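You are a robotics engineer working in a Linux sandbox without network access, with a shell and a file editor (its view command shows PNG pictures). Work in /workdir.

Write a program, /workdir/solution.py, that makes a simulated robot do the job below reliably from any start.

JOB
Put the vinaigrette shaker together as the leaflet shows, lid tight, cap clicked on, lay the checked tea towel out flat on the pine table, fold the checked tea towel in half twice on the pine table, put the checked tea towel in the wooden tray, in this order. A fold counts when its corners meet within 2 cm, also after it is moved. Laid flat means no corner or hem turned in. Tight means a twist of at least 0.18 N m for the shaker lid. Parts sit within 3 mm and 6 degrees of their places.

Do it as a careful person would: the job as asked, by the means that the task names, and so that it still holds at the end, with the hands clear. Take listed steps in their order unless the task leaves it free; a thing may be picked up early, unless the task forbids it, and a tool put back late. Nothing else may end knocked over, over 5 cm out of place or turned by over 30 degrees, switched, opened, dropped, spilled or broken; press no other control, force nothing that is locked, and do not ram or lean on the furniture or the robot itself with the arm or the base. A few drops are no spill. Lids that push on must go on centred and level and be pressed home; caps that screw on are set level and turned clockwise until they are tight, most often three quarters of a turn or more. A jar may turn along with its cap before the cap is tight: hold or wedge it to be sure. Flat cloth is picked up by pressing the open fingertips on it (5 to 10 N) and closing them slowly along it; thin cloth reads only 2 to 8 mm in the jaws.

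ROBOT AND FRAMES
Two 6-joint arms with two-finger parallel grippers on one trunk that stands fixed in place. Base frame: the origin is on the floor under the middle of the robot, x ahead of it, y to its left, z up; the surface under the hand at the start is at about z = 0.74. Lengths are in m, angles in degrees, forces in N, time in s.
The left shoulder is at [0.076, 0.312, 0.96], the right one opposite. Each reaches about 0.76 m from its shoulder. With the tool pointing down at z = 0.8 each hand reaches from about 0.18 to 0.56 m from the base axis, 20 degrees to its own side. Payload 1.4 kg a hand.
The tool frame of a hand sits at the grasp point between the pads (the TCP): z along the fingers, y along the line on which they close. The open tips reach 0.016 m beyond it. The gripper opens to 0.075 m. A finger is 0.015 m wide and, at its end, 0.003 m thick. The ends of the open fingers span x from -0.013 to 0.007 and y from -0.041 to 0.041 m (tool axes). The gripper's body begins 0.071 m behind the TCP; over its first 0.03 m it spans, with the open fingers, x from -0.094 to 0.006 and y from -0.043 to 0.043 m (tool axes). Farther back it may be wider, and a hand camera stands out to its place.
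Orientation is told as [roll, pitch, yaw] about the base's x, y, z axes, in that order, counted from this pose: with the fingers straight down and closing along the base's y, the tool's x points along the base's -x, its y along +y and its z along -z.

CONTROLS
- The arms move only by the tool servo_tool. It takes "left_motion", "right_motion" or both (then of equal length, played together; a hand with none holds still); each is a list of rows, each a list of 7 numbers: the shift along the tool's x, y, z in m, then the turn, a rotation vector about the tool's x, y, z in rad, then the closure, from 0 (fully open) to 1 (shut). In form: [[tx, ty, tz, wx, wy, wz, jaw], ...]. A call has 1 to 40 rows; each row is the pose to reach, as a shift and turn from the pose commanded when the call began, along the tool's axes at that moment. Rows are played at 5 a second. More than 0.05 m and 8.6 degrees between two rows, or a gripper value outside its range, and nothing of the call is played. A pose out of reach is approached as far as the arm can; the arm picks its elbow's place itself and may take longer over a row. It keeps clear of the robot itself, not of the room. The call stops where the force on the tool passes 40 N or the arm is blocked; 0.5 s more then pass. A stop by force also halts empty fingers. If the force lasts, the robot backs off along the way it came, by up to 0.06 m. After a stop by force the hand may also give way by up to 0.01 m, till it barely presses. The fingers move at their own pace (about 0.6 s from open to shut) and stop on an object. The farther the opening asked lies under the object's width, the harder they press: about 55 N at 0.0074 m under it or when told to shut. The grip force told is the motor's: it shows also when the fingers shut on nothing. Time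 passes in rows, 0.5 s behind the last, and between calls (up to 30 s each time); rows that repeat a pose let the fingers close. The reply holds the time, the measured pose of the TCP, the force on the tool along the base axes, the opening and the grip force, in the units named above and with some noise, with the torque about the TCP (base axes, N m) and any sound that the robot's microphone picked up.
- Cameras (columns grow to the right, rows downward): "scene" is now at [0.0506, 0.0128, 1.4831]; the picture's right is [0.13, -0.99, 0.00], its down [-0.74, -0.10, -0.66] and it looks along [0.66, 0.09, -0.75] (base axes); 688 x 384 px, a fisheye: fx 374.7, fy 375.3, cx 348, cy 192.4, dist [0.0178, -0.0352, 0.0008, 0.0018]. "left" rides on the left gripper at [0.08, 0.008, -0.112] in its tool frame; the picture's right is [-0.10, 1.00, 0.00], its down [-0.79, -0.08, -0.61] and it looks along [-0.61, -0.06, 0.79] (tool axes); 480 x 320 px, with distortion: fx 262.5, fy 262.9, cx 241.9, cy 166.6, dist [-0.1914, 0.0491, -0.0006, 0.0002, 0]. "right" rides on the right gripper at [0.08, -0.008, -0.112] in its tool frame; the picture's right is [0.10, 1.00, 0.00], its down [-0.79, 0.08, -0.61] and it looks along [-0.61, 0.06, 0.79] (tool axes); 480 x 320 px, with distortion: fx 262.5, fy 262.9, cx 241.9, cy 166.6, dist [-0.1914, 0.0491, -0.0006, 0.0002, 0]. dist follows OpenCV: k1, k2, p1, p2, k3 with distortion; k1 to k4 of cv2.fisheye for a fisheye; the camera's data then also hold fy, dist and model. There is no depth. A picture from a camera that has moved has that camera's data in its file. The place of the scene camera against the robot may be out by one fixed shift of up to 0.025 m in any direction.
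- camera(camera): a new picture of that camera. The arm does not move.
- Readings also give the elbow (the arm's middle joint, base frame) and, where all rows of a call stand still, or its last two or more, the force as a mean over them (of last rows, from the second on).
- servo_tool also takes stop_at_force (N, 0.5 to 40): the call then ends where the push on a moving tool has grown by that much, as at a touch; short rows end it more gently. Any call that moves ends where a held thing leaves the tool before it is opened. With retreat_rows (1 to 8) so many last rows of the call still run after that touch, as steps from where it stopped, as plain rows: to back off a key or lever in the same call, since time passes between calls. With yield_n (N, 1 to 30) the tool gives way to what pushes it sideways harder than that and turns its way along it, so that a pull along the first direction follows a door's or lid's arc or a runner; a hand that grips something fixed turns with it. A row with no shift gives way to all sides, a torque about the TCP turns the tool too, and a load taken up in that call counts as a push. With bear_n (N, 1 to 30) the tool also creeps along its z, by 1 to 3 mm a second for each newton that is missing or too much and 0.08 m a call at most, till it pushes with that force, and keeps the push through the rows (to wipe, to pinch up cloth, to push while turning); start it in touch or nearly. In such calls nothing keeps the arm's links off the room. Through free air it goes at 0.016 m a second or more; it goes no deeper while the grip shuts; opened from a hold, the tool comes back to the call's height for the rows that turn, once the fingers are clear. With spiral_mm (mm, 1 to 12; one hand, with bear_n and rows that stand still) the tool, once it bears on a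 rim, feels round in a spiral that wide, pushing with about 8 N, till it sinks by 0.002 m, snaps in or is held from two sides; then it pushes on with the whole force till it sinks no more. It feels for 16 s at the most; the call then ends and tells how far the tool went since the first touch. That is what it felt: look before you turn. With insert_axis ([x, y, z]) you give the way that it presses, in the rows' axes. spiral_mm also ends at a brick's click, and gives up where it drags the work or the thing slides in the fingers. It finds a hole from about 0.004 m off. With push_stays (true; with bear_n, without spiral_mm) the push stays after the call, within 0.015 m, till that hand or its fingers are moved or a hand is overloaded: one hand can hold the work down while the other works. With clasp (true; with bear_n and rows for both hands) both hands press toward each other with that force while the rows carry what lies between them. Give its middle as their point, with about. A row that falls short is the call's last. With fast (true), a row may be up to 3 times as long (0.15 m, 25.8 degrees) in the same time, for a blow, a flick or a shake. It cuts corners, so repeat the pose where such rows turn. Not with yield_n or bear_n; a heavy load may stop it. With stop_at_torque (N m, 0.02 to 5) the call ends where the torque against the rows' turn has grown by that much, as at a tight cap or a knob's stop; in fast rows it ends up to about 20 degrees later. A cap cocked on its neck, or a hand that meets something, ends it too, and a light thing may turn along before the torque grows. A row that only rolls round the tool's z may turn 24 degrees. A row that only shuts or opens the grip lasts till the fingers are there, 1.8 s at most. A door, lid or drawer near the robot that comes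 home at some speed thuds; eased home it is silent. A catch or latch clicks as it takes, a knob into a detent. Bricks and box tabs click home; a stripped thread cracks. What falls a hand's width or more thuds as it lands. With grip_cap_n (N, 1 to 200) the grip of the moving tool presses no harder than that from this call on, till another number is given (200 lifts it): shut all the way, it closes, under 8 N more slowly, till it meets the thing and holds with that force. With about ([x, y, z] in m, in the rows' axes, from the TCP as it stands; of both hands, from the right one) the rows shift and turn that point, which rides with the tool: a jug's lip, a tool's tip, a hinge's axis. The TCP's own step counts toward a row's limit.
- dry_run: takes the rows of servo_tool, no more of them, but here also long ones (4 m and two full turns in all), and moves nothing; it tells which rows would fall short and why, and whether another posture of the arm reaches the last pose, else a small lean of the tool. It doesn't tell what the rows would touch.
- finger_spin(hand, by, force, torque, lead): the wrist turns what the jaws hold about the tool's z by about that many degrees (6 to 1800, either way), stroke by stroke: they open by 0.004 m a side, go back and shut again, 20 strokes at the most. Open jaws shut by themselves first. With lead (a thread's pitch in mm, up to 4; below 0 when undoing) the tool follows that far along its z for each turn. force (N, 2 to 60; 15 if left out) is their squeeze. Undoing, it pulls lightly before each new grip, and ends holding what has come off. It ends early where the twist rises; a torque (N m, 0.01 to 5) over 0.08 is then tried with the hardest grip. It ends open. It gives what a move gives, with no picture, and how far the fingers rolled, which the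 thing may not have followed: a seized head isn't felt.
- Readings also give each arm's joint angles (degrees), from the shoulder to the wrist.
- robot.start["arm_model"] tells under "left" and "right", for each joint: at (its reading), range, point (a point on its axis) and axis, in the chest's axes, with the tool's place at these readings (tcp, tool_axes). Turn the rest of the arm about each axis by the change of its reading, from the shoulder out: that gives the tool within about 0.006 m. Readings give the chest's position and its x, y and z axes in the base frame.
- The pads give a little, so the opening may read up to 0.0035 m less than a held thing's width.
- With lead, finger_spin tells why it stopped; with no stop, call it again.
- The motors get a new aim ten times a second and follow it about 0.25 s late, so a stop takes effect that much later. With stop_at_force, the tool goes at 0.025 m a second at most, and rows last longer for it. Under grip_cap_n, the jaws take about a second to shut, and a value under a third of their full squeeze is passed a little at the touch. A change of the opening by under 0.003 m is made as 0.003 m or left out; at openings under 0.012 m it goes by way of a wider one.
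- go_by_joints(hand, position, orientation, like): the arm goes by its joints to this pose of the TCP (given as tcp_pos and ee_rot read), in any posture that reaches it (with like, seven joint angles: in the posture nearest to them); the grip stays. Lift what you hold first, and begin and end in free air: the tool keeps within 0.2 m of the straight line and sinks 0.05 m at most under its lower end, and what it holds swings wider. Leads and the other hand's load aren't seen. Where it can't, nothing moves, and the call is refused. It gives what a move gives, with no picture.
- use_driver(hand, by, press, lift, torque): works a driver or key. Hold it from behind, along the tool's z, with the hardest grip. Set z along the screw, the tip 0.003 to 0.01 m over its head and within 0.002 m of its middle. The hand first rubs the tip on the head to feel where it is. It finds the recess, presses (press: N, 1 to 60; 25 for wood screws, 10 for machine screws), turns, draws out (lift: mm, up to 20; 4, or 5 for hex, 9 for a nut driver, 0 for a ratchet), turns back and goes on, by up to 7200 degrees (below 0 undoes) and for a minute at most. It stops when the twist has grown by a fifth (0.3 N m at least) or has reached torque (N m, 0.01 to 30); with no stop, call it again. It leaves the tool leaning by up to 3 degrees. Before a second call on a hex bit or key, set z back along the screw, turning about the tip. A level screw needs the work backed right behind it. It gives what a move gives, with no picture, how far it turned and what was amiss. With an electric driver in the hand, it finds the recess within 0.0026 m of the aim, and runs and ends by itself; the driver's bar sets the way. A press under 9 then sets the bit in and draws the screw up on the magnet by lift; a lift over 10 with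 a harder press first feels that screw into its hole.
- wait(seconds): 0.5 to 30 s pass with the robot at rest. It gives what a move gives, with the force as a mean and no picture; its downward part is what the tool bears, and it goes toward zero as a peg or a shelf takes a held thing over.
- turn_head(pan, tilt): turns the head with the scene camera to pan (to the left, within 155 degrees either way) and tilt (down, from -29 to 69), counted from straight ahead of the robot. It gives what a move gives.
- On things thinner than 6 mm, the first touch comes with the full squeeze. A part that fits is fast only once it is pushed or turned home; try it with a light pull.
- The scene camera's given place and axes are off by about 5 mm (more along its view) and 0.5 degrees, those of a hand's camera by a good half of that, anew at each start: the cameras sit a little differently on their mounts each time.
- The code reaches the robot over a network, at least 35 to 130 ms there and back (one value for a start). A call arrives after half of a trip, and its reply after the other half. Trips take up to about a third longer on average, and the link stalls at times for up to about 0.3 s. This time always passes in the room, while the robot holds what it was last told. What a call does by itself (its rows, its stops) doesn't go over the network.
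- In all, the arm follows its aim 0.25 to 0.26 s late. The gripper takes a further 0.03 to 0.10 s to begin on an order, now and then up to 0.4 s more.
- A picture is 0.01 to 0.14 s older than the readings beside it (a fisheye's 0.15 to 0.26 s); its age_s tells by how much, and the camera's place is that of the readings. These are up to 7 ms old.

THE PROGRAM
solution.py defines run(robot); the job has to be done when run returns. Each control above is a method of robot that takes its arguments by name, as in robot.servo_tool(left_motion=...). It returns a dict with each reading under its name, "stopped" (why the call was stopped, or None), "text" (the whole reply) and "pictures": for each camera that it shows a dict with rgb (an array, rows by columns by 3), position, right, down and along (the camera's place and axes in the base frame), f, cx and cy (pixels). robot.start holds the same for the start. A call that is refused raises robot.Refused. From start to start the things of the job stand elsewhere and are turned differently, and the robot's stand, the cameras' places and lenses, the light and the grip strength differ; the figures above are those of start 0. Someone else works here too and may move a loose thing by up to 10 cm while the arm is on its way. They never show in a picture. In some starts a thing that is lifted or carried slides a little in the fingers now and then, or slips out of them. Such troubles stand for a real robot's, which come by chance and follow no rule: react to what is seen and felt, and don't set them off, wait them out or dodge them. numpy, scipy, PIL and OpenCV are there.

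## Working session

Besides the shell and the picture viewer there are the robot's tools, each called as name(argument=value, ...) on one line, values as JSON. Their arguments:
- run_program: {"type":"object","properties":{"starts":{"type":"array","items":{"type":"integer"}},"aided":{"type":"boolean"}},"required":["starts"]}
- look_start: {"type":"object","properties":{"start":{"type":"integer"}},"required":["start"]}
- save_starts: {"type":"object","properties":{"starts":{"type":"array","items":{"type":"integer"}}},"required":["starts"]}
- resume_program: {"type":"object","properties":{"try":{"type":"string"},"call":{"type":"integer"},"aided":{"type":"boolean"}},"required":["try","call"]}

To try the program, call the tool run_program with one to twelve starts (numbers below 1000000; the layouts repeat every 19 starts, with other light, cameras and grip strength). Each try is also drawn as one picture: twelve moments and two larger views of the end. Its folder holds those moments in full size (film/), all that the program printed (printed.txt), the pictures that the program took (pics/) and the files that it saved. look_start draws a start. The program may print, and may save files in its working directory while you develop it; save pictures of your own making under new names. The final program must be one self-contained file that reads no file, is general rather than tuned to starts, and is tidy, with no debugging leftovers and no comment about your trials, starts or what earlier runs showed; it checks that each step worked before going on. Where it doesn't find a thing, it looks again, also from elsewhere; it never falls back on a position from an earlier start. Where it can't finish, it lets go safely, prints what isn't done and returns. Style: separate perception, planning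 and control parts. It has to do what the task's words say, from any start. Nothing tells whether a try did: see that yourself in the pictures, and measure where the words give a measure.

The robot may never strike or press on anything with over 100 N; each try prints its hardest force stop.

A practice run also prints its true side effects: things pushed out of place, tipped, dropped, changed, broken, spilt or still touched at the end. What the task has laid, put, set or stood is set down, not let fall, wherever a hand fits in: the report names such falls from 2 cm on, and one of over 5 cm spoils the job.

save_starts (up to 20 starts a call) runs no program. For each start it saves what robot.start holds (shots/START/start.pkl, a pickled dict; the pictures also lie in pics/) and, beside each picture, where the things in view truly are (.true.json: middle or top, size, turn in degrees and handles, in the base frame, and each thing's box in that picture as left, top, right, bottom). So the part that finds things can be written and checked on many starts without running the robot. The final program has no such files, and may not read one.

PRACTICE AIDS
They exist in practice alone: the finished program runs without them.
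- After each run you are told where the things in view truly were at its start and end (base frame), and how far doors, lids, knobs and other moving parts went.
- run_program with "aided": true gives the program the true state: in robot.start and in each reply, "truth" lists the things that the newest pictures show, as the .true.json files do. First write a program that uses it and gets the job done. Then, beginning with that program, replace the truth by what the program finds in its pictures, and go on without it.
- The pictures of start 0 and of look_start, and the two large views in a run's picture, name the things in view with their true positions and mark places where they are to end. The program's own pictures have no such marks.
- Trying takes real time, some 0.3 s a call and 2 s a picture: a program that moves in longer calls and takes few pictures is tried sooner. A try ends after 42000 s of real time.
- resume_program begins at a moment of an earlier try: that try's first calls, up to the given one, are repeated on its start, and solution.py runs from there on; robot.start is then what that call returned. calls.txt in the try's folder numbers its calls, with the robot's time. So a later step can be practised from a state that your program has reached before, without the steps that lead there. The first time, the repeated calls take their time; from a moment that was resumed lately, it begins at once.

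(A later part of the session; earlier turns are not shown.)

```bash
cd /workdir/dev; cat > a12.py <<'E'
import re,glob,sys
for d in sorted(f for p in sys.argv[1:] for f in glob.glob(f'/workdir/runs/{p}_*')):
    g={}; shown=False; new=None; tuck=None; op={}
    for l in open(d+'/trace.txt'):
        w=l.split()
        if len(w)<3: continue
        if w[1]=='corner':
            m=re.search(r'\((\d+), \[.*?\], (\{.*\})\)',l)
            g[w[2]]=f"{w[3]:>3} {w[4][0]} seen {m and m.group(1):>3} {m and m.group(2)}" if m else 'none'
            if shown: new=w[2]
        elif w[1]=='pinched':
            for a,o in re.findall(r"\('(\w+)', ([-\d.e]+)",l): op[a]=o
        elif w[1]=='stretched':
            if not shown: s0=w[4]
            s1=w[4]
        elif w[1]=='shown': shown=True; side=w[2]
        elif w[1]=='landed' and 'tuck' in w and new and tuck is None: tuck=w[w.index('tuck')+1]
        elif w[1]=='laid':
            if new and tuck:
                k='left' if new=='right' else 'right'
                print(d[-12:].replace('_start','/'),f'side {side:>2} tuck {tuck:>4} cov {w[4]} span {s0[:5]} {s1[:5]} KEPT {k[0]} {op[k]} {g[k]:40} NEW {op[new]} {g[new]}')
            g={}; shown=False; new=None; tuck=None
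E
timeout 100 python3 a12.py 139 140 141 | sort -k12,12 -k5,5n
```

```text
139/225 side  1 tuck -202 cov 0.88 span 0.545 0.445 KEPT l 0.0022  90 F seen  89 {1: [3, 7, 4]}            NEW 0.0022  91 T seen  88 {0: [0, 0, 1]}
141/231 side  1 tuck    0 cov 0.97 span 0.624 0.46 KEPT l 0.0018  91 F seen  74 {2: [0, -1, 1]}           NEW 0.0022 117 F seen 103 {3: [3, -1, 8]}
140/230 side  1 tuck    1 cov 0.95 span 0.615 0.457 KEPT l 0.0021  73 F seen  63 {2: [15, 1, 1]}           NEW 0.0021  92 T seen  88 {3: [4, 0, 3]}
140/248 side  1 tuck    1 cov 0.92 span 0.621 0.450 KEPT l 0.0021  83 F seen  75 {1: [4, 4, 1]}            NEW 0.0022  94 T seen  89 {0: [4, -1, 1]}
141/234 side  1 tuck    1 cov 0.97 span 0.623 0.451 KEPT l 0.0021  86 F seen  87 {0: [1, 6, 2]}            NEW 0.0021 100 T seen  84 {1: [2, 0, 1]}
141/251 side  1 tuck    1 cov 0.98 span 0.579 0.463 KEPT l 0.0025  93 F seen  96 {1: [-1, 4, 7]}           NEW 0.0022  88 T seen  90 {0: [2, 1, 1]}
141/267 side  1 tuck    1 cov 0.93 span 0.596 0.432 KEPT l 0.0019  77 F seen 180 {1: [2, 7, 5]}            NEW 0.0022 103 T seen  92 {0: [2, 1, 1]}
140/232 side  1 tuck    2 cov 0.98 span 0.586 0.460 KEPT l 0.0022  90 F seen  95 {1: [-2, 6, 7]}           NEW 0.0022  96 T seen  90 {0: [2, 0, 6]}
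140/235 side  1 tuck    2 cov 0.92 span 0.542 0.462 KEPT l 0.0025  87 F seen  88 {1: [4, 5, 3]}            NEW 0.0022  90 T seen  88 {0: [2, 1, 1]}
140/235 side  1 tuck    2 cov 0.96 span 0.614 0.459 KEPT l 0.0018  89 T seen  90 {1: [1, 5, 11]}           NEW 0.0022  94 T seen  97 {0: [0, -2, 4]}
140/242 side  1 tuck    2 cov 0.86 span 0.606 0.461 KEPT l 0.003  75 F seen  80 {2: [13, -1, 1]}          NEW 0.0015 113 T seen 106 {3: [1, 3, 11]}
141/249 side  1 tuck    2 cov 0.72 span 0.579 0.400 KEPT l 0.003 109 F seen 180 {1: [-10, -20, 5], 2: [-52, -14, 19]} NEW 0.0022  99 T seen  95 {0: [2, -1, 7]}
141/249 side  1 tuck    2 cov 0.85 span 0.564 0.390 KEPT l 0.0032  79 F seen 180 {1: [15, -11, 4]}         NEW 0.0024  94 T seen  97 {0: [2, -4, 1]}
139/227 side  1 tuck    3 cov 0.88 span 0.607 0.457 KEPT l 0.002  85 T seen  84 {1: [-2, 2, 4]}           NEW 0.0022  97 T seen  94 {0: [-1, -2, 9]}
141/249 side  1 tuck    3 cov 0.76 span 0.534 0.469 KEPT l 0.0029  76 F seen  72 {1: [13, -50, 2]}         NEW 0.0023  94 T seen  91 {0: [1, -2, 2]}
139/226 side  1 tuck    5 cov 0.84 span 0.575 0.473 KEPT l 0.0029  79 F seen  77 {1: [44, -2, 1]}          NEW 0.0023  95 T seen  93 {0: [-2, 2, 5]}
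140/237 side  1 tuck    6 cov 0.95 span 0.570 0.455 KEPT l 0.002  90 F seen 180 {1: [0, 19, 13]}          NEW 0.0023  95 T seen  94 {0: [2, -1, 11]}
139/228 side  1 tuck    7 cov 0.87 span 0.628 0.470 KEPT l 0.0019  88 T seen  89 {1: [2, 1, 3]}            NEW 0.0022  88 T seen  88 {0: [1, 3, 1]}
141/241 side -1 tuck    9 cov 0.94 span 0.607 0.447 KEPT l 0.0027  47 F seen  47 {2: [12, 14, 19]}         NEW 0.0013 102 T seen 112 {3: [2, 0, 1]}
139/222 side  1 tuck   11 cov 0.91 span 0.6 0.447 KEPT l 0.0019  90 T seen  87 {2: [5, 6, 4]}            NEW 0.0024  94 T seen  93 {3: [-1, -1, 4]}
139/229 side -1 tuck   18 cov 0.92 span 0.632 0.454 KEPT l 0.002  93 T seen  91 {2: [4, 5, 1]}            NEW 0.0024  89 T seen  90 {3: [-1, -6, 9]}
140/242 side  1 tuck   27 cov 0.95 span 0.627 0.470 KEPT l 0.0019  88 F seen  88 {1: [2, 3, 3]}            NEW 0.0027  85 T seen  87 {0: [0, 2, 1]}
139/220 side  1 tuck   28 cov 0.82 span 0.596 0.401 KEPT l 0.0029  82 F seen  80 {2: [-12, 10, 10]}        NEW 0.002 116 T seen 111 {3: [3, -5, 9]}
140/240 side -1 tuck   28 cov 0.92 span 0.612 0.446 KEPT l 0.0022  94 T seen  94 {0: [1, 4, 1]}            NEW 0.0016  98 T seen 100 {1: [1, 1, 7]}
141/236 side  1 tuck   42 cov 0.57 span 0.554 0.488 KEPT l 0.0028  85 T seen  84 {}                        NEW 0.0022  87 T seen  86 {2: [1, -2, 1]}
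140/246 side -1 tuck   43 cov 0.73 span 0.519 0.49 KEPT l 0.0028 113 F seen 180 {3: [-13, -17, 10]}       NEW 0.0025 103 F seen  84 {2: [-5, -5, 13]}
140/232 side -1 tuck   47 cov 0.78 span 0.531 0.471 KEPT l 0.004 180 F seen 180 {1: [-5, -26, 1]}         NEW 0.0022  83 T seen  88 {0: [0, 0, 9]}
139/219 side -1 tuck   51 cov 0.73 span 0.535 0.486 KEPT l 0.0025 112 F seen 180 {1: [2, -46, 13]}         NEW 0.0022  92 T seen  92 {0: [-2, -1, 1]}
141/265 side -1 tuck   68 cov 0.77 span 0.571 0.46 KEPT l 0.003  79 T seen  56 {1: [8, -1, 4]}           NEW 0.0023  89 T seen  89 {0: [3, -4, 2]}
139/223 side  1 tuck   70 cov 0.71 span 0.532 0.524 KEPT l 0.0022 180 F seen 180 {}                        NEW 0.0022  97 T seen  95 {2: [-2, 1, 5]}
140/235 side -1 tuck   91 cov 0.73 span 0.523 0.467 KEPT l 0.0025  68 F seen 180 {}                        NEW 0.0014  90 T seen  89 {3: [4, -1, 1]}
139/226 side  1 tuck  114 cov 0.59 span 0.517 0.468 KEPT l 0.0022 106 F seen  63 {1: [2, -1, 1]}           NEW 0.0023  92 T seen  89 {0: [0, 5, 1]}
141/236 side  1 tuck 1000 cov 0.3 span 0.530 0.517 KEPT l 0.0039 106 F seen 111 {}                        NEW 0.0025 118 F seen  58 {2: [-1, 3, 1]}
139/221 side  1 tuck   -2 cov 0.8 span 0.512 0.423 KEPT r 0.0025  88 T seen  72 {3: [-16, -17, 1]}        NEW 0.0022  93 T seen  97 {2: [3, 4, 1]}
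140/248 side  1 tuck   -1 cov 0.94 span 0.601 0.437 KEPT r 0.0024 106 T seen 111 {2: [-3, -6, 20]}         NEW 0.002  96 T seen  92 {3: [1, 5, 7]}
140/246 side  1 tuck    0 cov 0.88 span 0.614 0.472 KEPT r 0.0022 180 F seen  94 {3: [3, -4, 2]}           NEW 0.0022  99 T seen  85 {2: [0, 2, 6]}
141/256 side  1 tuck    0 cov 0.96 span 0.621 0.453 KEPT r 0.0022 180 F seen  91 {3: [4, -3, 1]}           NEW 0.0022 107 T seen  97 {2: [1, 5, 8]}
140/245 side  1 tuck    1 cov 0.97 span 0.616 0.461 KEPT r 0.0021 180 F seen  93 {3: [1, -1, 1]}           NEW 0.0023  97 T seen  91 {2: [-3, 4, 4]}
140/235 side  1 tuck    2 cov 0.92 span 0.617 0.455 KEPT r 0.0022  91 T seen  90 {2: [5, -2, 1]}           NEW 0.0014  97 T seen  92 {3: [1, 5, 1]}
140/237 side  1 tuck    2 cov 0.94 span 0.623 0.467 KEPT r 0.0023 180 F seen  89 {3: [4, -2, 1]}           NEW 0.0023 102 T seen  95 {2: [2, 4, 7]}
140/238 side  1 tuck    2 cov 0.92 span 0.630 0.463 KEPT r 0.0024 180 F seen  82 {3: [-18, -11, 1]}        NEW 0.0021 101 T seen  83 {2: [1, 1, 4]}
140/244 side -1 tuck    2 cov 0.98 span 0.626 0.456 KEPT r 0.0024  91 T seen  91 {2: [0, 2, 1]}            NEW 0.0021  92 T seen  95 {3: [1, 4, 7]}
141/231 side  1 tuck    2 cov 0.96 span 0.593 0.439 KEPT r 0.0024  89 T seen  87 {2: [6, 4, 10]}           NEW 0.0016 103 T seen 103 {3: [-1, 6, 9]}
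140/233 side  1 tuck    3 cov 0.75 span 0.615 0.423 KEPT r 0.0026  50 F seen  48 {2: [8, -6, 3]}           NEW 0.0019 101 T seen  98 {3: [3, 11, 24]}
140/233 side  1 tuck    3 cov 0.96 span 0.616 0.459 KEPT r 0.0022  93 T seen  90 {0: [-1, 2, 12]}          NEW 0.0019  81 T seen  82 {1: [2, 5, 5]}
140/246 side  1 tuck    3 cov 0.92 span 0.514 0.453 KEPT r 0.0014  79 T seen  84 {1: [5, 0, 1]}            NEW 0.0022 112 T seen 180 {0: [-2, 5, 1]}
141/239 side  1 tuck    3 cov 0.97 span 0.584 0.452 KEPT r 0.0023  93 T seen  89 {0: [1, 2, 3]}            NEW 0.0025 113 T seen 106 {1: [-7, -5, 7]}
141/236 side  1 tuck    4 cov 0.86 span 0.558 0.422 KEPT r 0.0028  83 F seen  90 {1: [-13, -6, 33]}        NEW 0.0022  94 T seen  92 {0: [3, 0, 1]}
140/230 side -1 tuck    5 cov 0.93 span 0.608 0.444 KEPT r 0.0023  87 T seen  97 {0: [8, 2, 16]}           NEW 0.0023  82 T seen  85 {1: [4, 4, 9]}
139/224 side  1 tuck    8 cov 0.87 span 0.607 0.388 KEPT r 0.0021 180 F seen  73 {3: [-10, 2, 1]}          NEW 0.0022  93 T seen  92 {2: [3, 4, 1]}
141/234 side  1 tuck   10 cov 0.81 span 0.551 0.407 KEPT r 0.003 180 F seen 107 {3: [-1, 48, 1]}          NEW 0.0023  96 T seen  91 {2: [0, 6, 1]}
140/233 side  1 tuck   11 cov 0.94 span 0.520 0.454 KEPT r 0.0019 180 F seen  66 {3: [-9, -22, 1]}         NEW 0.0019  93 T seen  93 {2: [3, 6, 1]}
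139/218 side  1 tuck   13 cov 0.9 span 0.549 0.438 KEPT r 0.0025  88 T seen 103 {3: [2, -16, 4]}          NEW 0.0032 101 T seen  84 {2: [3, 6, 6]}
139/222 side  1 tuck   13 cov 0.87 span 0.549 0.39 KEPT r 0.0022  87 T seen  89 {2: [10, -2, 4]}          NEW 0.0014  92 T seen  91 {3: [3, 3, 13]}
139/218 side  1 tuck   18 cov 0.88 span 0.571 0.453 KEPT r 0.0022 180 F seen  92 {3: [6, -2, 1]}           NEW 0.0032  99 T seen 100 {2: [0, 4, 9]}
141/247 side  1 tuck   21 cov 0.88 span 0.622 0.448 KEPT r 0.0027 180 F seen  84 {3: [-3, -18, 1]}         NEW 0.0023  94 T seen  87 {2: [1, 5, 5]}
140/237 side  1 tuck   27 cov 0.64 span 0.615 0.448 KEPT r 0.0029  54 F seen  61 {0: [9, -1, 1]}           NEW 0.0016 107 T seen 125 {1: [-2, 3, 17]}
139/222 side  1 tuck   30 cov 0.86 span 0.622 0.464 KEPT r 0.0019 180 F seen 101 {3: [5, 0, 1]}            NEW 0.0019  93 T seen  89 {2: [2, 4, 1]}
140/248 side  1 tuck   32 cov 0.93 span 0.586 0.431 KEPT r 0.0021  61 F seen  45 {0: [3, -5, 2]}           NEW 0.0028 119 F seen 117 {1: [4, 15, 16]}
139/219 side  1 tuck   33 cov 0.83 span 0.603 0.444 KEPT r 0.0016 180 F seen  83 {3: [-20, -13, 1]}        NEW 0.0022  97 T seen  93 {2: [2, 1, 1]}
139/227 side  1 tuck   33 cov 0.9 span 0.599 0.470 KEPT r 0.0018 180 F seen  95 {3: [0, -6, 2]}           NEW 0.0022  90 T seen  92 {2: [-3, 1, 1]}
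141/234 side -1 tuck   36 cov 0.98 span 0.625 0.458 KEPT r 0.0023  96 T seen  93 {0: [2, 1, 7]}            NEW 0.0023  84 T seen  85 {1: [-2, 3, 1]}
139/224 side  1 tuck   38 cov 0.89 span 0.554 0.461 KEPT r 0.0025  98 T seen  90 {3: [5, 5, 1]}            NEW 0.0022 100 T seen  91 {2: [3, 3, 1]}
140/240 side  1 tuck   42 cov 0.8 span 0.609 0.432 KEPT r 0.0022  90 T seen  88 {0: [2, 0, 2]}            NEW 0.002 127 F seen 129 {1: [-2, 2, 9]}
139/221 side  1 tuck   44 cov 0.73 span 0.591 0.400 KEPT r 0.0027  81 F seen  82 {1: [4, -5, 3]}           NEW 0.0018  89 T seen  88 {0: [4, 2, 3]}
139/221 side  1 tuck   46 cov 0.76 span 0.525 0.382 KEPT r 0.003 180 F seen  82 {}                        NEW 0.0022  94 T seen  93 {2: [5, 4, 4]}
141/267 side -1 tuck   53 cov 0.78 span 0.605 0.454 KEPT r 0.0016 180 F seen  85 {3: [4, -4, 1]}           NEW 0.0019  90 T seen  92 {2: [4, 4, 1]}
141/243 side -1 tuck   72 cov 0.8 span 0.555 0.420 KEPT r 0.0025  90 T seen  84 {3: [4, 0, 1]}            NEW 0.0022 102 T seen  94 {2: [4, 4, 1]}
141/267 side -1 tuck   75 cov 0.76 span 0.569 0.448 KEPT r 0.0019  42 F seen  54 {1: [-3, -7, 10]}         NEW 0.0027  92 T seen  86 {0: [2, 2, 1]}
139/223 side -1 tuck   88 cov 0.79 span 0.599 0.457 KEPT r 0.0018 180 F seen  68 {3: [-17, -8, 1]}         NEW 0.0028  99 T seen  98 {2: [-7, 5, 1]}
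141/236 side  1 tuck   90 cov 0.76 span 0.578 0.404 KEPT r 0.0034 180 F seen 103 {3: [-3, 45, 1]}          NEW 0.0022  98 T seen  91 {2: [3, 3, 1]}
141/231 side  1 tuck 1000 cov 0.44 span 0.522 0.532 KEPT r 0.0022  90 T seen  94 {}                        NEW 0.0016  94 T seen 103 {1: [3, 3, 1]}
141/251 side  1 tuck 1000 cov 0.83 span 0.611 0.465 KEPT r 0.0016  97 T seen  91 {3: [3, 1, 1]}            NEW 0.003  96 T seen  87 {2: [0, 2, 1]}
```

```bash
cd /workdir/dev; grep -n "def fold_truth" -A14 *.py | head -30; grep -n "def set_layers" -A8 *.py | head -12; for s in 231 234 239 243 247 251 256 265 267; do echo "== $s"; grep -E "^\[[0-9]+\] (flat |balance|checked|over|corners|square|shut|in tray|lay1|both|TROUBLE)" ../runs/141_start$s/trace.txt | cut -c1-170; done
```

```text
dbg.py:114:def fold_truth(way,half=False):
dbg.py-115-    c=C()[LAYERS]; c=np.c_[c@np.array([heading(way),heading(way+90)]).T,c[:,2]-TABLE]
dbg.py-116-    if not c[:,:2].any(): return ''
dbg.py-117-    if half: return terse('near',mm((c[3]-c[2])[:2]),'far',mm((c[0]-c[1])[:2]),'z',mm(c[:,2]))
dbg.py-118-    return terse(mm((c[1:]-c[0])[:,:2]),'z',mm(c[:,2]),'max',mm(norm(c[:,None]-c).max()))
dbg.py:112:def set_layers():
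dbg.py-113-    c=C(); o=np.argsort(c[:,0]); near=o[:2][np.argsort(c[o[:2],1])]; far=o[2:][np.argsort(c[o[2:],1])]; LAYERS[:]=far[0],far[1],near[1],near[0]; keep('layers',list(LAYERS))
dbg.py-114-def fold_truth(way,half=False):
dbg.py-115-    c=C()[LAYERS]; c=np.c_[c@np.array([heading(way),heading(way+90)]).T,c[:,2]-TABLE]
dbg.py-116-    if not c[:,:2].any(): return ''
dbg.py-117-    if half: return terse('near',mm((c[3]-c[2])[:2]),'far',mm((c[0]-c[1])[:2]),'z',mm(c[:,2]))
dbg.py-118-    return terse(mm((c[1:]-c[0])[:,:2]),'z',mm(c[:,2]),'max',mm(norm(c[:,None]-c).max()))
== 231
[402] flat 815 [1 11 1 11] [493 352 492 352] [616 594] 0.99 0.751
[414] balance left 3 0.0022
[426] balance right -5 0.002
[432] lay1 near [4 -7] far [2 -9] z [3 1 5 8]
[440] checked 896 [[366 362] [249 248]] 6 -6 near [5 -7] far [3 -10] z [3 1 5 8]
[479] both? 6 0.0024 [1, 3, 56, 68]
[498] over [18 13] [-1 1] [-1 2] drag [-8 2] [[-6 9] [0 10] [7 10]] z [4 11 22 34] max 32
[507] checked 1026 [[186 185] [251 254]] 9 -1 [[-8 9] [-3 0] [2 -3]] z [3 8 10 15] max 17
[511] corners [[-2 -3] [-13 11] [-5 -3] [-1 2] [-3 3]] 18
[512] square [74, 70] -89 [[-8 9] [-3 0] [2 -3]] z [3 8 10 15] max 17
[527] square [-44, 6] -6 [[-7 9] [-3 -1] [2 -3]] z [3 8 10 15] max 16
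[542] square [5, -4] 1 [[-7 9] [-3 0] [2 -3]] z [3 8 10 14] max 16
[552] shut [[237, -60, 3], [246, -53, 8], [237, -57, 10], [234, -62, 15]] [([3, 0, 2], {})]
[552] shut 0.0032 [[-7 9] [-3 0] [2 -3]] z [3 8 10 15] max 17
[560] checked 1129 [[186 185] [256 259]] 7 -97 [[-4 6] [-2 -2] [6 -5]] z [9 12 15 19] max 16
[560] in tray 12
[560] TROUBLE 1129 the towel hangs over the tray's wall []
[778] flat 1611 [13 1 3 1] [496 357 493 343] [605 605] 0.99 0.753
[791] balance left -3 0.0022
[805] balance right 14 0.0022
[825] balance right -10 0.0028
[850] balance right -14 0.0024
== 234
[124] TROUBLE 265 the lid is no longer where it was ['bring', 'pick', 'grasp']
[509] flat 1073 [3 1 7 1] [494 354 497 356] [614 605] 0.99 0.749
[521] balance left 1 0.0021
[536] balance right -3 0.0021
[542] lay1 near [0 -5] far [-1 -7] z [9 1 1 1]
[550] checked 1159 [[362 360] [248 250]] 4 -6 near [1 -5] far [1 -7] z [9 1 1 1]
[586] both? 5 0.0025 [1, 9, 61, 67]
[606] over [18 13] [4 3] [-9 11] drag [-14 1] [[-9 11] [3 14] [3 7]] z [1 1 23 32] max 33
[608] over [18 13] [3 3] [-9 12] drag [-11 1] [[-9 10] [2 13] [1 6]] z [1 1 23 31] max 32
[617] checked 1289 [[181 187] [250 252]] 13 -2 [[-9 10] [-1 4] [-3 1]] z [1 2 6 7] max 13
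[621] corners [[-6 0] [-14 10] [-8 0] [-2 -2] [-13 9]] 14
[622] square [-48, 105] -105 [[-9 10] [-1 4] [-3 1]] z [1 2 6 7] max 13
[638] square [-146, -12] -6 [[-9 10] [-2 5] [-4 1]] z [1 1 6 7] max 14
[653] square [-1, -7] -3 [[-9 9] [-2 4] [-3 0]] z [1 1 6 7] max 13
[664] shut [[359, -70, 6], [356, -67, 7], [355, -70, 1], [366, -64, 1]] [([3, -1, 1], {})]
[664] shut 0.0036 [[-9 9] [-1 4] [-3 0]] z [1 1 6 7] max 13
[672] checked 1402 [[182 184] [254 257]] 11 -111 [[-3 6] [2 1] [3 -3]] z [6 8 8 12] max 12
[672] in tray 8
[672] TROUBLE 1402 the towel hangs over the tray's wall []
== 239
[428] flat 895 [7 16 3 9] [482 348 490 353] [613 584] 0.98 0.756
[442] balance left 2 0.0021
[457] balance right -5 0.0021
[463] lay1 near [-29 -14] far [-12 -3] z [13 7 1 13]
[471] checked 994 [[362 366] [248 249]] 6 -7 near [-27 -17] far [-12 -4] z [13 7 1 13]
[509] both? -1 0.0028 [6, 13, 63, 68]
[523] TROUBLE 1082 the arm fell short of its way ['double_over', 'lay_lower_half', 'sweep']
[531] checked 1100 [[361 367] [247 249]] 7 -5 near [-11 0] far [-12 -3] z [12 6 1 9]
[567] both? -1 0.0025 [7, 13, 57, 67]
[586] over [18 13] [1 3] [-2 2] drag [-13 -3] [[-15 2] [-1 1] [-15 6]] z [1 1 19 27] max 30
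[595] checked 1220 [[181 187] [251 252]] 11 -10 [[-14 2] [-11 3] [-19 9]] z [1 1 3 17] max 26
[599] corners [[-19 2] [-24 11] [-23 7] [-15 -1] [-17 0]] 11
[600] square [86, 88] -85 [[-14 2] [-11 3] [-19 9]] z [1 1 3 17] max 26
[616] square [-37, -9] -1 [[-16 1] [-11 3] [-21 9]] z [1 1 3 17] max 27
[631] square [-4, -5] 1 [[-15 1] [-11 4] [-20 9]] z [1 1 3 17] max 27
[642] shut [[233, -51, 17], [226, -57, 3], [225, -53, 1], [222, -68, 1]] [([3, 0, 1], {})]
[642] shut 0.0037 [[-15 1] [-11 3] [-18 9]] z [1 1 3 17] max 26
[650] checked 1328 [[186 187] [257 258]] 9 -99 [[-7 0] [-5 2] [-1 2]] z [6 6 9 25] max 20
[650] in tray -11
[654] corners [[-1 -2] [-3 0] [3 -2]] 6
== 243
[571] flat 1233 [1 9 2 1] [492 351 490 339] [610 589] 0.98 0.756
[584] balance left 4 0.0023
[601] balance right -1 0.0021
[607] lay1 near [-8 0] far [-17 -7] z [6 4 1 1]
[615] checked 1334 [[364 361] [241 249]] 10 -4 near [-8 0] far [-15 -6] z [4 5 1 1]
[652] both? -18 0.0029 [5, 6, 62, 66]
[673] over [18 13] [7 3] [-1 1] drag [-16 0] [[-27 3] [-10 8] [-18 7]] z [12 1 27 31] max 32
[675] over [18 13] [6 4] [-1 1] drag [-14 -2] [[-30 4] [-14 9] [-21 7]] z [12 1 26 30] max 32
[684] checked 1470 [[194 196] [251 248]] 10 -2 [[-34 5] [-17 2] [-27 3]] z [10 1 4 12] max 36
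[688] corners [[-39 5] [-40 6] [-32 8] [-36 5] [-37 6]] 8
[689] square [107, 60] -77 [[-34 5] [-17 2] [-27 3]] z [10 1 4 12] max 36
[704] square [11, 2] -2 [[-35 3] [-18 2] [-28 2]] z [10 1 4 10] max 36
[715] shut [[172, -50, 10], [174, -60, 4], [172, -43, 1], [176, -78, 10]] [([4, 1, 2], {})]
[715] shut 0.0036 [[-35 4] [-18 2] [-28 3]] z [10 1 4 10] max 36
[724] checked 1551 [[197 183] [252 249]] 13 -89 [[-12 6] [-2 2] [-5 0]] z [8 19 10 16] max 17
[724] in tray 13
[724] TROUBLE 1551 the towel hangs over the tray's wall []
== 247
[432] flat 902 [4 4 3 8] [490 354 495 354] [605 608] 0.98 0.749
[446] balance left 0 0.0023
[459] balance right -5 0.0023
[465] lay1 near [-3 -3] far [-3 -4] z [6 1 1 8]
[473] checked 993 [[361 359] [248 250]] 5 -7 near [-3 -3] far [-2 -2] z [6 1 1 8]
[507] both? 10 0.0027 [1, 7, 54, 69]
[526] over [18 13] [6 -3] [-2 2] drag [-17 6] [[-6 -1] [2 -1] [4 4]] z [1 4 12 32] max 32
[528] over [18 13] [5 -3] [-1 1] drag [-15 5] [[-6 -2] [1 -1] [3 3]] z [1 3 12 31] max 30
[537] checked 1121 [[181 183] [253 258]] 11 -3 [[-6 -2] [-4 -1] [-1 -7]] z [1 3 4 12] max 13
[541] corners [[-5 -7] [-12 1] [-8 -6] [-10 3] [-11 4]] 10
[542] square [70, 55] -89 [[-6 -2] [-4 -1] [-1 -7]] z [1 3 4 12] max 13
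[557] square [-40, 5] -9 [[-6 -1] [-5 0] [-1 -7]] z [1 3 4 12] max 13
[572] square [6, -3] 1 [[-6 -2] [-5 0] [-1 -7]] z [1 3 4 12] max 13
[582] shut [[250, -57, 1], [248, -51, 3], [250, -52, 4], [243, -56, 12]] [([1, 0, 1], {})]
[582] shut 0.0036 [[-6 -2] [-5 0] [-1 -7]] z [1 3 4 12] max 13
[590] checked 1229 [[180 181] [250 253]] 6 -100 [[-2 -2] [-1 -1] [7 -7]] z [6 10 11 18] max 16
[590] in tray 13
[590] TROUBLE 1229 the towel hangs over the tray's wall []
[721] TROUBLE 1587 the left hand has no hold on the towel ['stretch', 'abreast', 'carry']
== 251
[440] flat 924 [1 8 8 3] [495 352 496 357] [603 616] 1.0 0.748
[453] balance left -2 0.0022
[464] balance right -25 0.0024
[483] balance right 10 0.0031
[506] balance right -9 0.0031
[512] lay1 near [35 0] far [39 58] z [1 1 1 4]
[520] checked 1094 [[353 356] [244 254]] 32 1 near [34 0] far [40 58] z [1 1 1 4]
[520] TROUBLE 1094 the corners of the first fold do not meet ['checked', '<lambda>', 'judge']
[709] flat 1524 [5 1 3 1] [492 349 495 354] [607 606] 0.99 0.75
[720] balance left -3 0.0022
[731] balance right -5 0.0021
[737] lay1 near [-2 -2] far [-4 -15] z [20 12 1 2]
[745] checked 1607 [[364 361] [249 248]] 4 -6 near [-3 -2] far [-1 -6] z [9 7 1 2]
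[778] both? 2 0.0025 [7, 10, 55, 60]
[803] over [18 13] [-5 6] [-11 11] drag [-5 -3] [[-8 8] [-5 8] [-7 19]] z [1 1 18 33] max 38
[805] over [18 13] [1 5] [-11 10] drag [-9 -3] [[-9 8] [1 6] [-2 17]] z [1 1 17 32] max 35
== 256
[106] TROUBLE 228 the bottle with the strainer is no longer where it ['bring', 'carry']
[423] flat 858 [1 1 8 1] [495 356 493 349] [603 611] 0.98 0.748
[435] balance left -2 0.0022
[445] balance right -4 0.0019
[451] lay1 near [-5 6] far [-8 -3] z [4 6 1 5]
[459] checked 939 [[363 365] [250 251]] 6 -8 near [-6 5] far [-8 -2] z [4 6 1 5]
[493] both? -2 0.0027 [4, 6, 68, 69]
[512] over [18 13] [13 -3] [-1 1] drag [-22 5] [[-20 8] [-1 5] [-6 7]] z [1 1 26 27] max 31
[514] over [18 13] [8 -1] [-1 1] drag [-14 3] [[-19 7] [-6 7] [-11 7]] z [1 1 26 27] max 29
[516] over [18 13] [8 -1] [-1 1] drag [-15 3] [[-20 6] [-7 7] [-12 7]] z [1 1 26 27] max 30
[525] checked 1070 [[177 185] [251 256]] 13 -6 [[-21 6] [-11 -2] [-18 6]] z [1 1 2 7] max 22
[529] corners [[-14 -2] [-24 8] [-21 6] [-24 8] [-25 9]] 14
[530] square [65, 63] -85 [[-21 6] [-11 -2] [-18 6]] z [1 1 2 7] max 22
[545] square [-38, -1] -8 [[-21 5] [-11 -3] [-18 5]] z [1 1 2 7] max 21
[560] square [11, -3] 0 [[-20 6] [-11 -2] [-17 5]] z [1 1 2 7] max 21
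[570] shut [[227, 37, 1], [234, 57, 1], [225, 48, 2], [233, 54, 7]] [([-5, -2, 0], {})]
[570] shut 0.0035 [[-20 6] [-11 -2] [-17 5]] z [1 1 2 7] max 21
[578] checked 1184 [[179 185] [255 253]] 9 -96 [[-15 4] [-8 -3] [-6 1]] z [6 8 7 13] max 15
[578] in tray 3
[582] corners [[-2 -5] [-10 4] [-1 1]] 12
== 265
[484] flat 1041 [7 11 2 1] [489 352 497 353] [610 603] 0.98 0.752
[500] balance left 3 0.0023
[515] balance right -4 0.0021
[521] lay1 near [2 -2] far [0 0] z [12 4 4 5]
[529] checked 1157 [[364 360] [248 248]] 5 -7 near [2 -1] far [0 0] z [12 4 3 5]
[562] both? 5 0.0025 [4, 11, 62, 67]
[583] over [18 13] [3 -13] [-16 25] drag [-18 13] [[-14 13] [0 2] [-3 2]] z [1 12 20 27] max 26
[590] over [20 5] [3 -4] [-1 2] drag [-16 2] [[-5 9] [6 0] [4 -1]] z [1 7 22 27] max 26
[599] checked 1312 [[179 185] [252 256]] 18 3 [[-6 8] [4 -7] [0 -7]] z [1 5 10 10] max 19
[603] corners [[-3 -3] [-4 -2] [-3 -2] [-1 5] [-2 7]] 6
[604] square [123, 46] -78 [[-6 8] [4 -7] [0 -7]] z [1 5 10 10] max 19
[619] square [17, 0] -7 [[-6 9] [4 -7] [-1 -6]] z [1 5 10 10] max 19
[629] shut [[174, -165, 1], [179, -156, 6], [169, -172, 10], [169, -168, 10]] [([0, -2, 1], {})]
[629] shut 0.0038 [[-6 8] [5 -7] [1 -6]] z [1 6 10 10] max 19
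[638] checked 1392 [[192 186] [254 254]] 12 -79 [[-4 7] [2 -7] [3 -8]] z [6 12 15 17] max 17
[638] in tray 2
[642] corners [[4 -12] [2 -10] [4 -10]] 3
== 267
[640] flat 1398 [1 1 1 18] [486 354 488 342] [603 594] 0.98 0.758
[652] balance left -1 0.0024
[663] balance right -4 0.0022
[669] lay1 near [-3 0] far [-16 1] z [20 3 1 2]
[677] checked 1486 [[361 358] [248 249]] 8 -3 near [-3 0] far [-16 2] z [20 3 1 2]
[712] both? -9 0.0027 [2, 20, 58, 63]
[743] over [18 13] [3 7] [-1 1] drag [-5 -1] [[-13 -22] [-8 -8] [-10 -7]] z [1 4 23 28] max 30
[752] checked 1639 [[182 190] [250 247]] 13 4 [[-12 -22] [-19 -8] [-18 -10]] z [1 2 4 6] max 26
[756] corners [[-15 -20] [-17 -17] [-20 -10] [-13 -16] [-14 -16]] 11
[757] square [44, 96] -103 [[-12 -22] [-19 -8] [-18 -10]] z [1 2 4 6] max 26
[773] square [-83, 4] -7 [[-12 -22] [-19 -8] [-18 -9]] z [1 1 3 5] max 25
[788] square [2, -4] 2 [[-12 -21] [-19 -7] [-18 -8]] z [1 1 3 5] max 24
[798] shut [[278, -17, 4], [280, -16, 3], [265, -20, 1], [283, -36, 1]] [([7, -1, 1], {})]
[798] shut 0.0043 [[-12 -21] [-19 -7] [-18 -9]] z [1 1 3 4] max 24
```

```bash
cd /workdir/dev; sed -n 1,60p env.py; cat v9.py | head -20; cat w4.py
```

```text
import sys; sys.path.insert(0,'/workdir/dev')
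import build, mont, glob, json
open('/tmp/sol_dev.py','w').write(build.source(True)); sys.path.insert(0,'/tmp')
from sol_dev import *
import sol_dev
def show(ims,cols=2,scale=1.0,out='/workdir/view/a.png'): mont.mont([np.ascontiguousarray(i) for i in ims],out,cols,scale)
from env import *
import sys
def mark(v):
    im=np.ascontiguousarray(v.rgb).copy(); t=v.truth.get('checked tea towel')
    for k,c in enumerate(t['own_corners'] if t else []):
        p=v.project(np.array(c)).astype(int); cv2.circle(im,tuple(map(int,p)),2,(0,0,255),-1); cv2.putText(im,str(k),(int(p[0])+4,int(p[1])-4),0,0.45,(0,0,255),1)
    return im
if __name__=='__main__':
    ims=[]
    for a in sys.argv[1].split(','):
        r,lo,hi=a.split(':'); L=load_log(r); vs=[v for v in L['views'] if int(lo)<=v.call<=int(hi) and (not v.fisheye or len(sys.argv)>4)]; print([v.call for v in vs])
        ims+=[mark(v)[50:370,150:630] if v.fisheye else mark(v) for v in vs]
    show(ims,int(sys.argv[2]),float(sys.argv[3]))
from env import *
from v9 import mark
ims=[]
for a in sys.argv[3:]:
    r,ns=a.split(':'); r=glob.glob(f'/workdir/runs/{r.replace("_","_start")}')[0].split('/')[-1]; L=load_log(r)
    for n in map(int,ns.split(',')):
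        v=[v for v in L['views'] if v.fisheye and v.call<=n][-1]
        im=cv2.resize(mark(v)[0:340,150:580],None,fx=1.4,fy=1.4,interpolation=cv2.INTER_CUBIC)
        cv2.putText(im,f"{r[9:]}:{v.call}",(4,24),0,0.9,(255,255,0),2); ims.append(im)
show(ims,int(sys.argv[1]),float(sys.argv[2]))
```

```bash
cd /workdir/dev; cat > w5.py <<'E'
from env import *
import re
# rectified views of FLAT states
ims=[]
for a in sys.argv[3:]:
    r,n=a.split(':'); r=r.replace('_','_start'); L=load_log(r); n=int(n)
    v=[v for v in L['views'] if v.fisheye and v.call<=n][-1]
    c=np.array(v.truth['checked tea towel']['own_corners']); m=c.mean(0)
    g=Grid((m[0]-0.22,m[0]+0.22),(m[1]-0.3,m[1]+0.3),0.001)
    im=np.dstack([v.from_above(v.rgb[...,k].astype(np.float32),g,TABLE) for k in range(3)]); im=np.ascontiguousarray(np.clip(im*200/np.percentile(im,99),0,255).astype(np.uint8))
    for p in c:
        q=p+(v.pose.p-p)*(TABLE-p[2])/(v.pose.p[2]-p[2]); i,j=g.cells(q[None])[0]; cv2.circle(im,(int(j),int(i)),2,(0,0,255),-1)
    im=np.ascontiguousarray(im[::-1,::-1]); cv2.putText(im,a,(4,20),0,0.7,(255,255,0),2); ims.append(im)
show(ims,int(sys.argv[1]),float(sys.argv[2]))
E
timeout 200 python3 w5.py 3 1.0 141_243:571 141_267:640 141_231:778 141_239:428 141_256:423 141_265:484
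```

```text
(no output)
```

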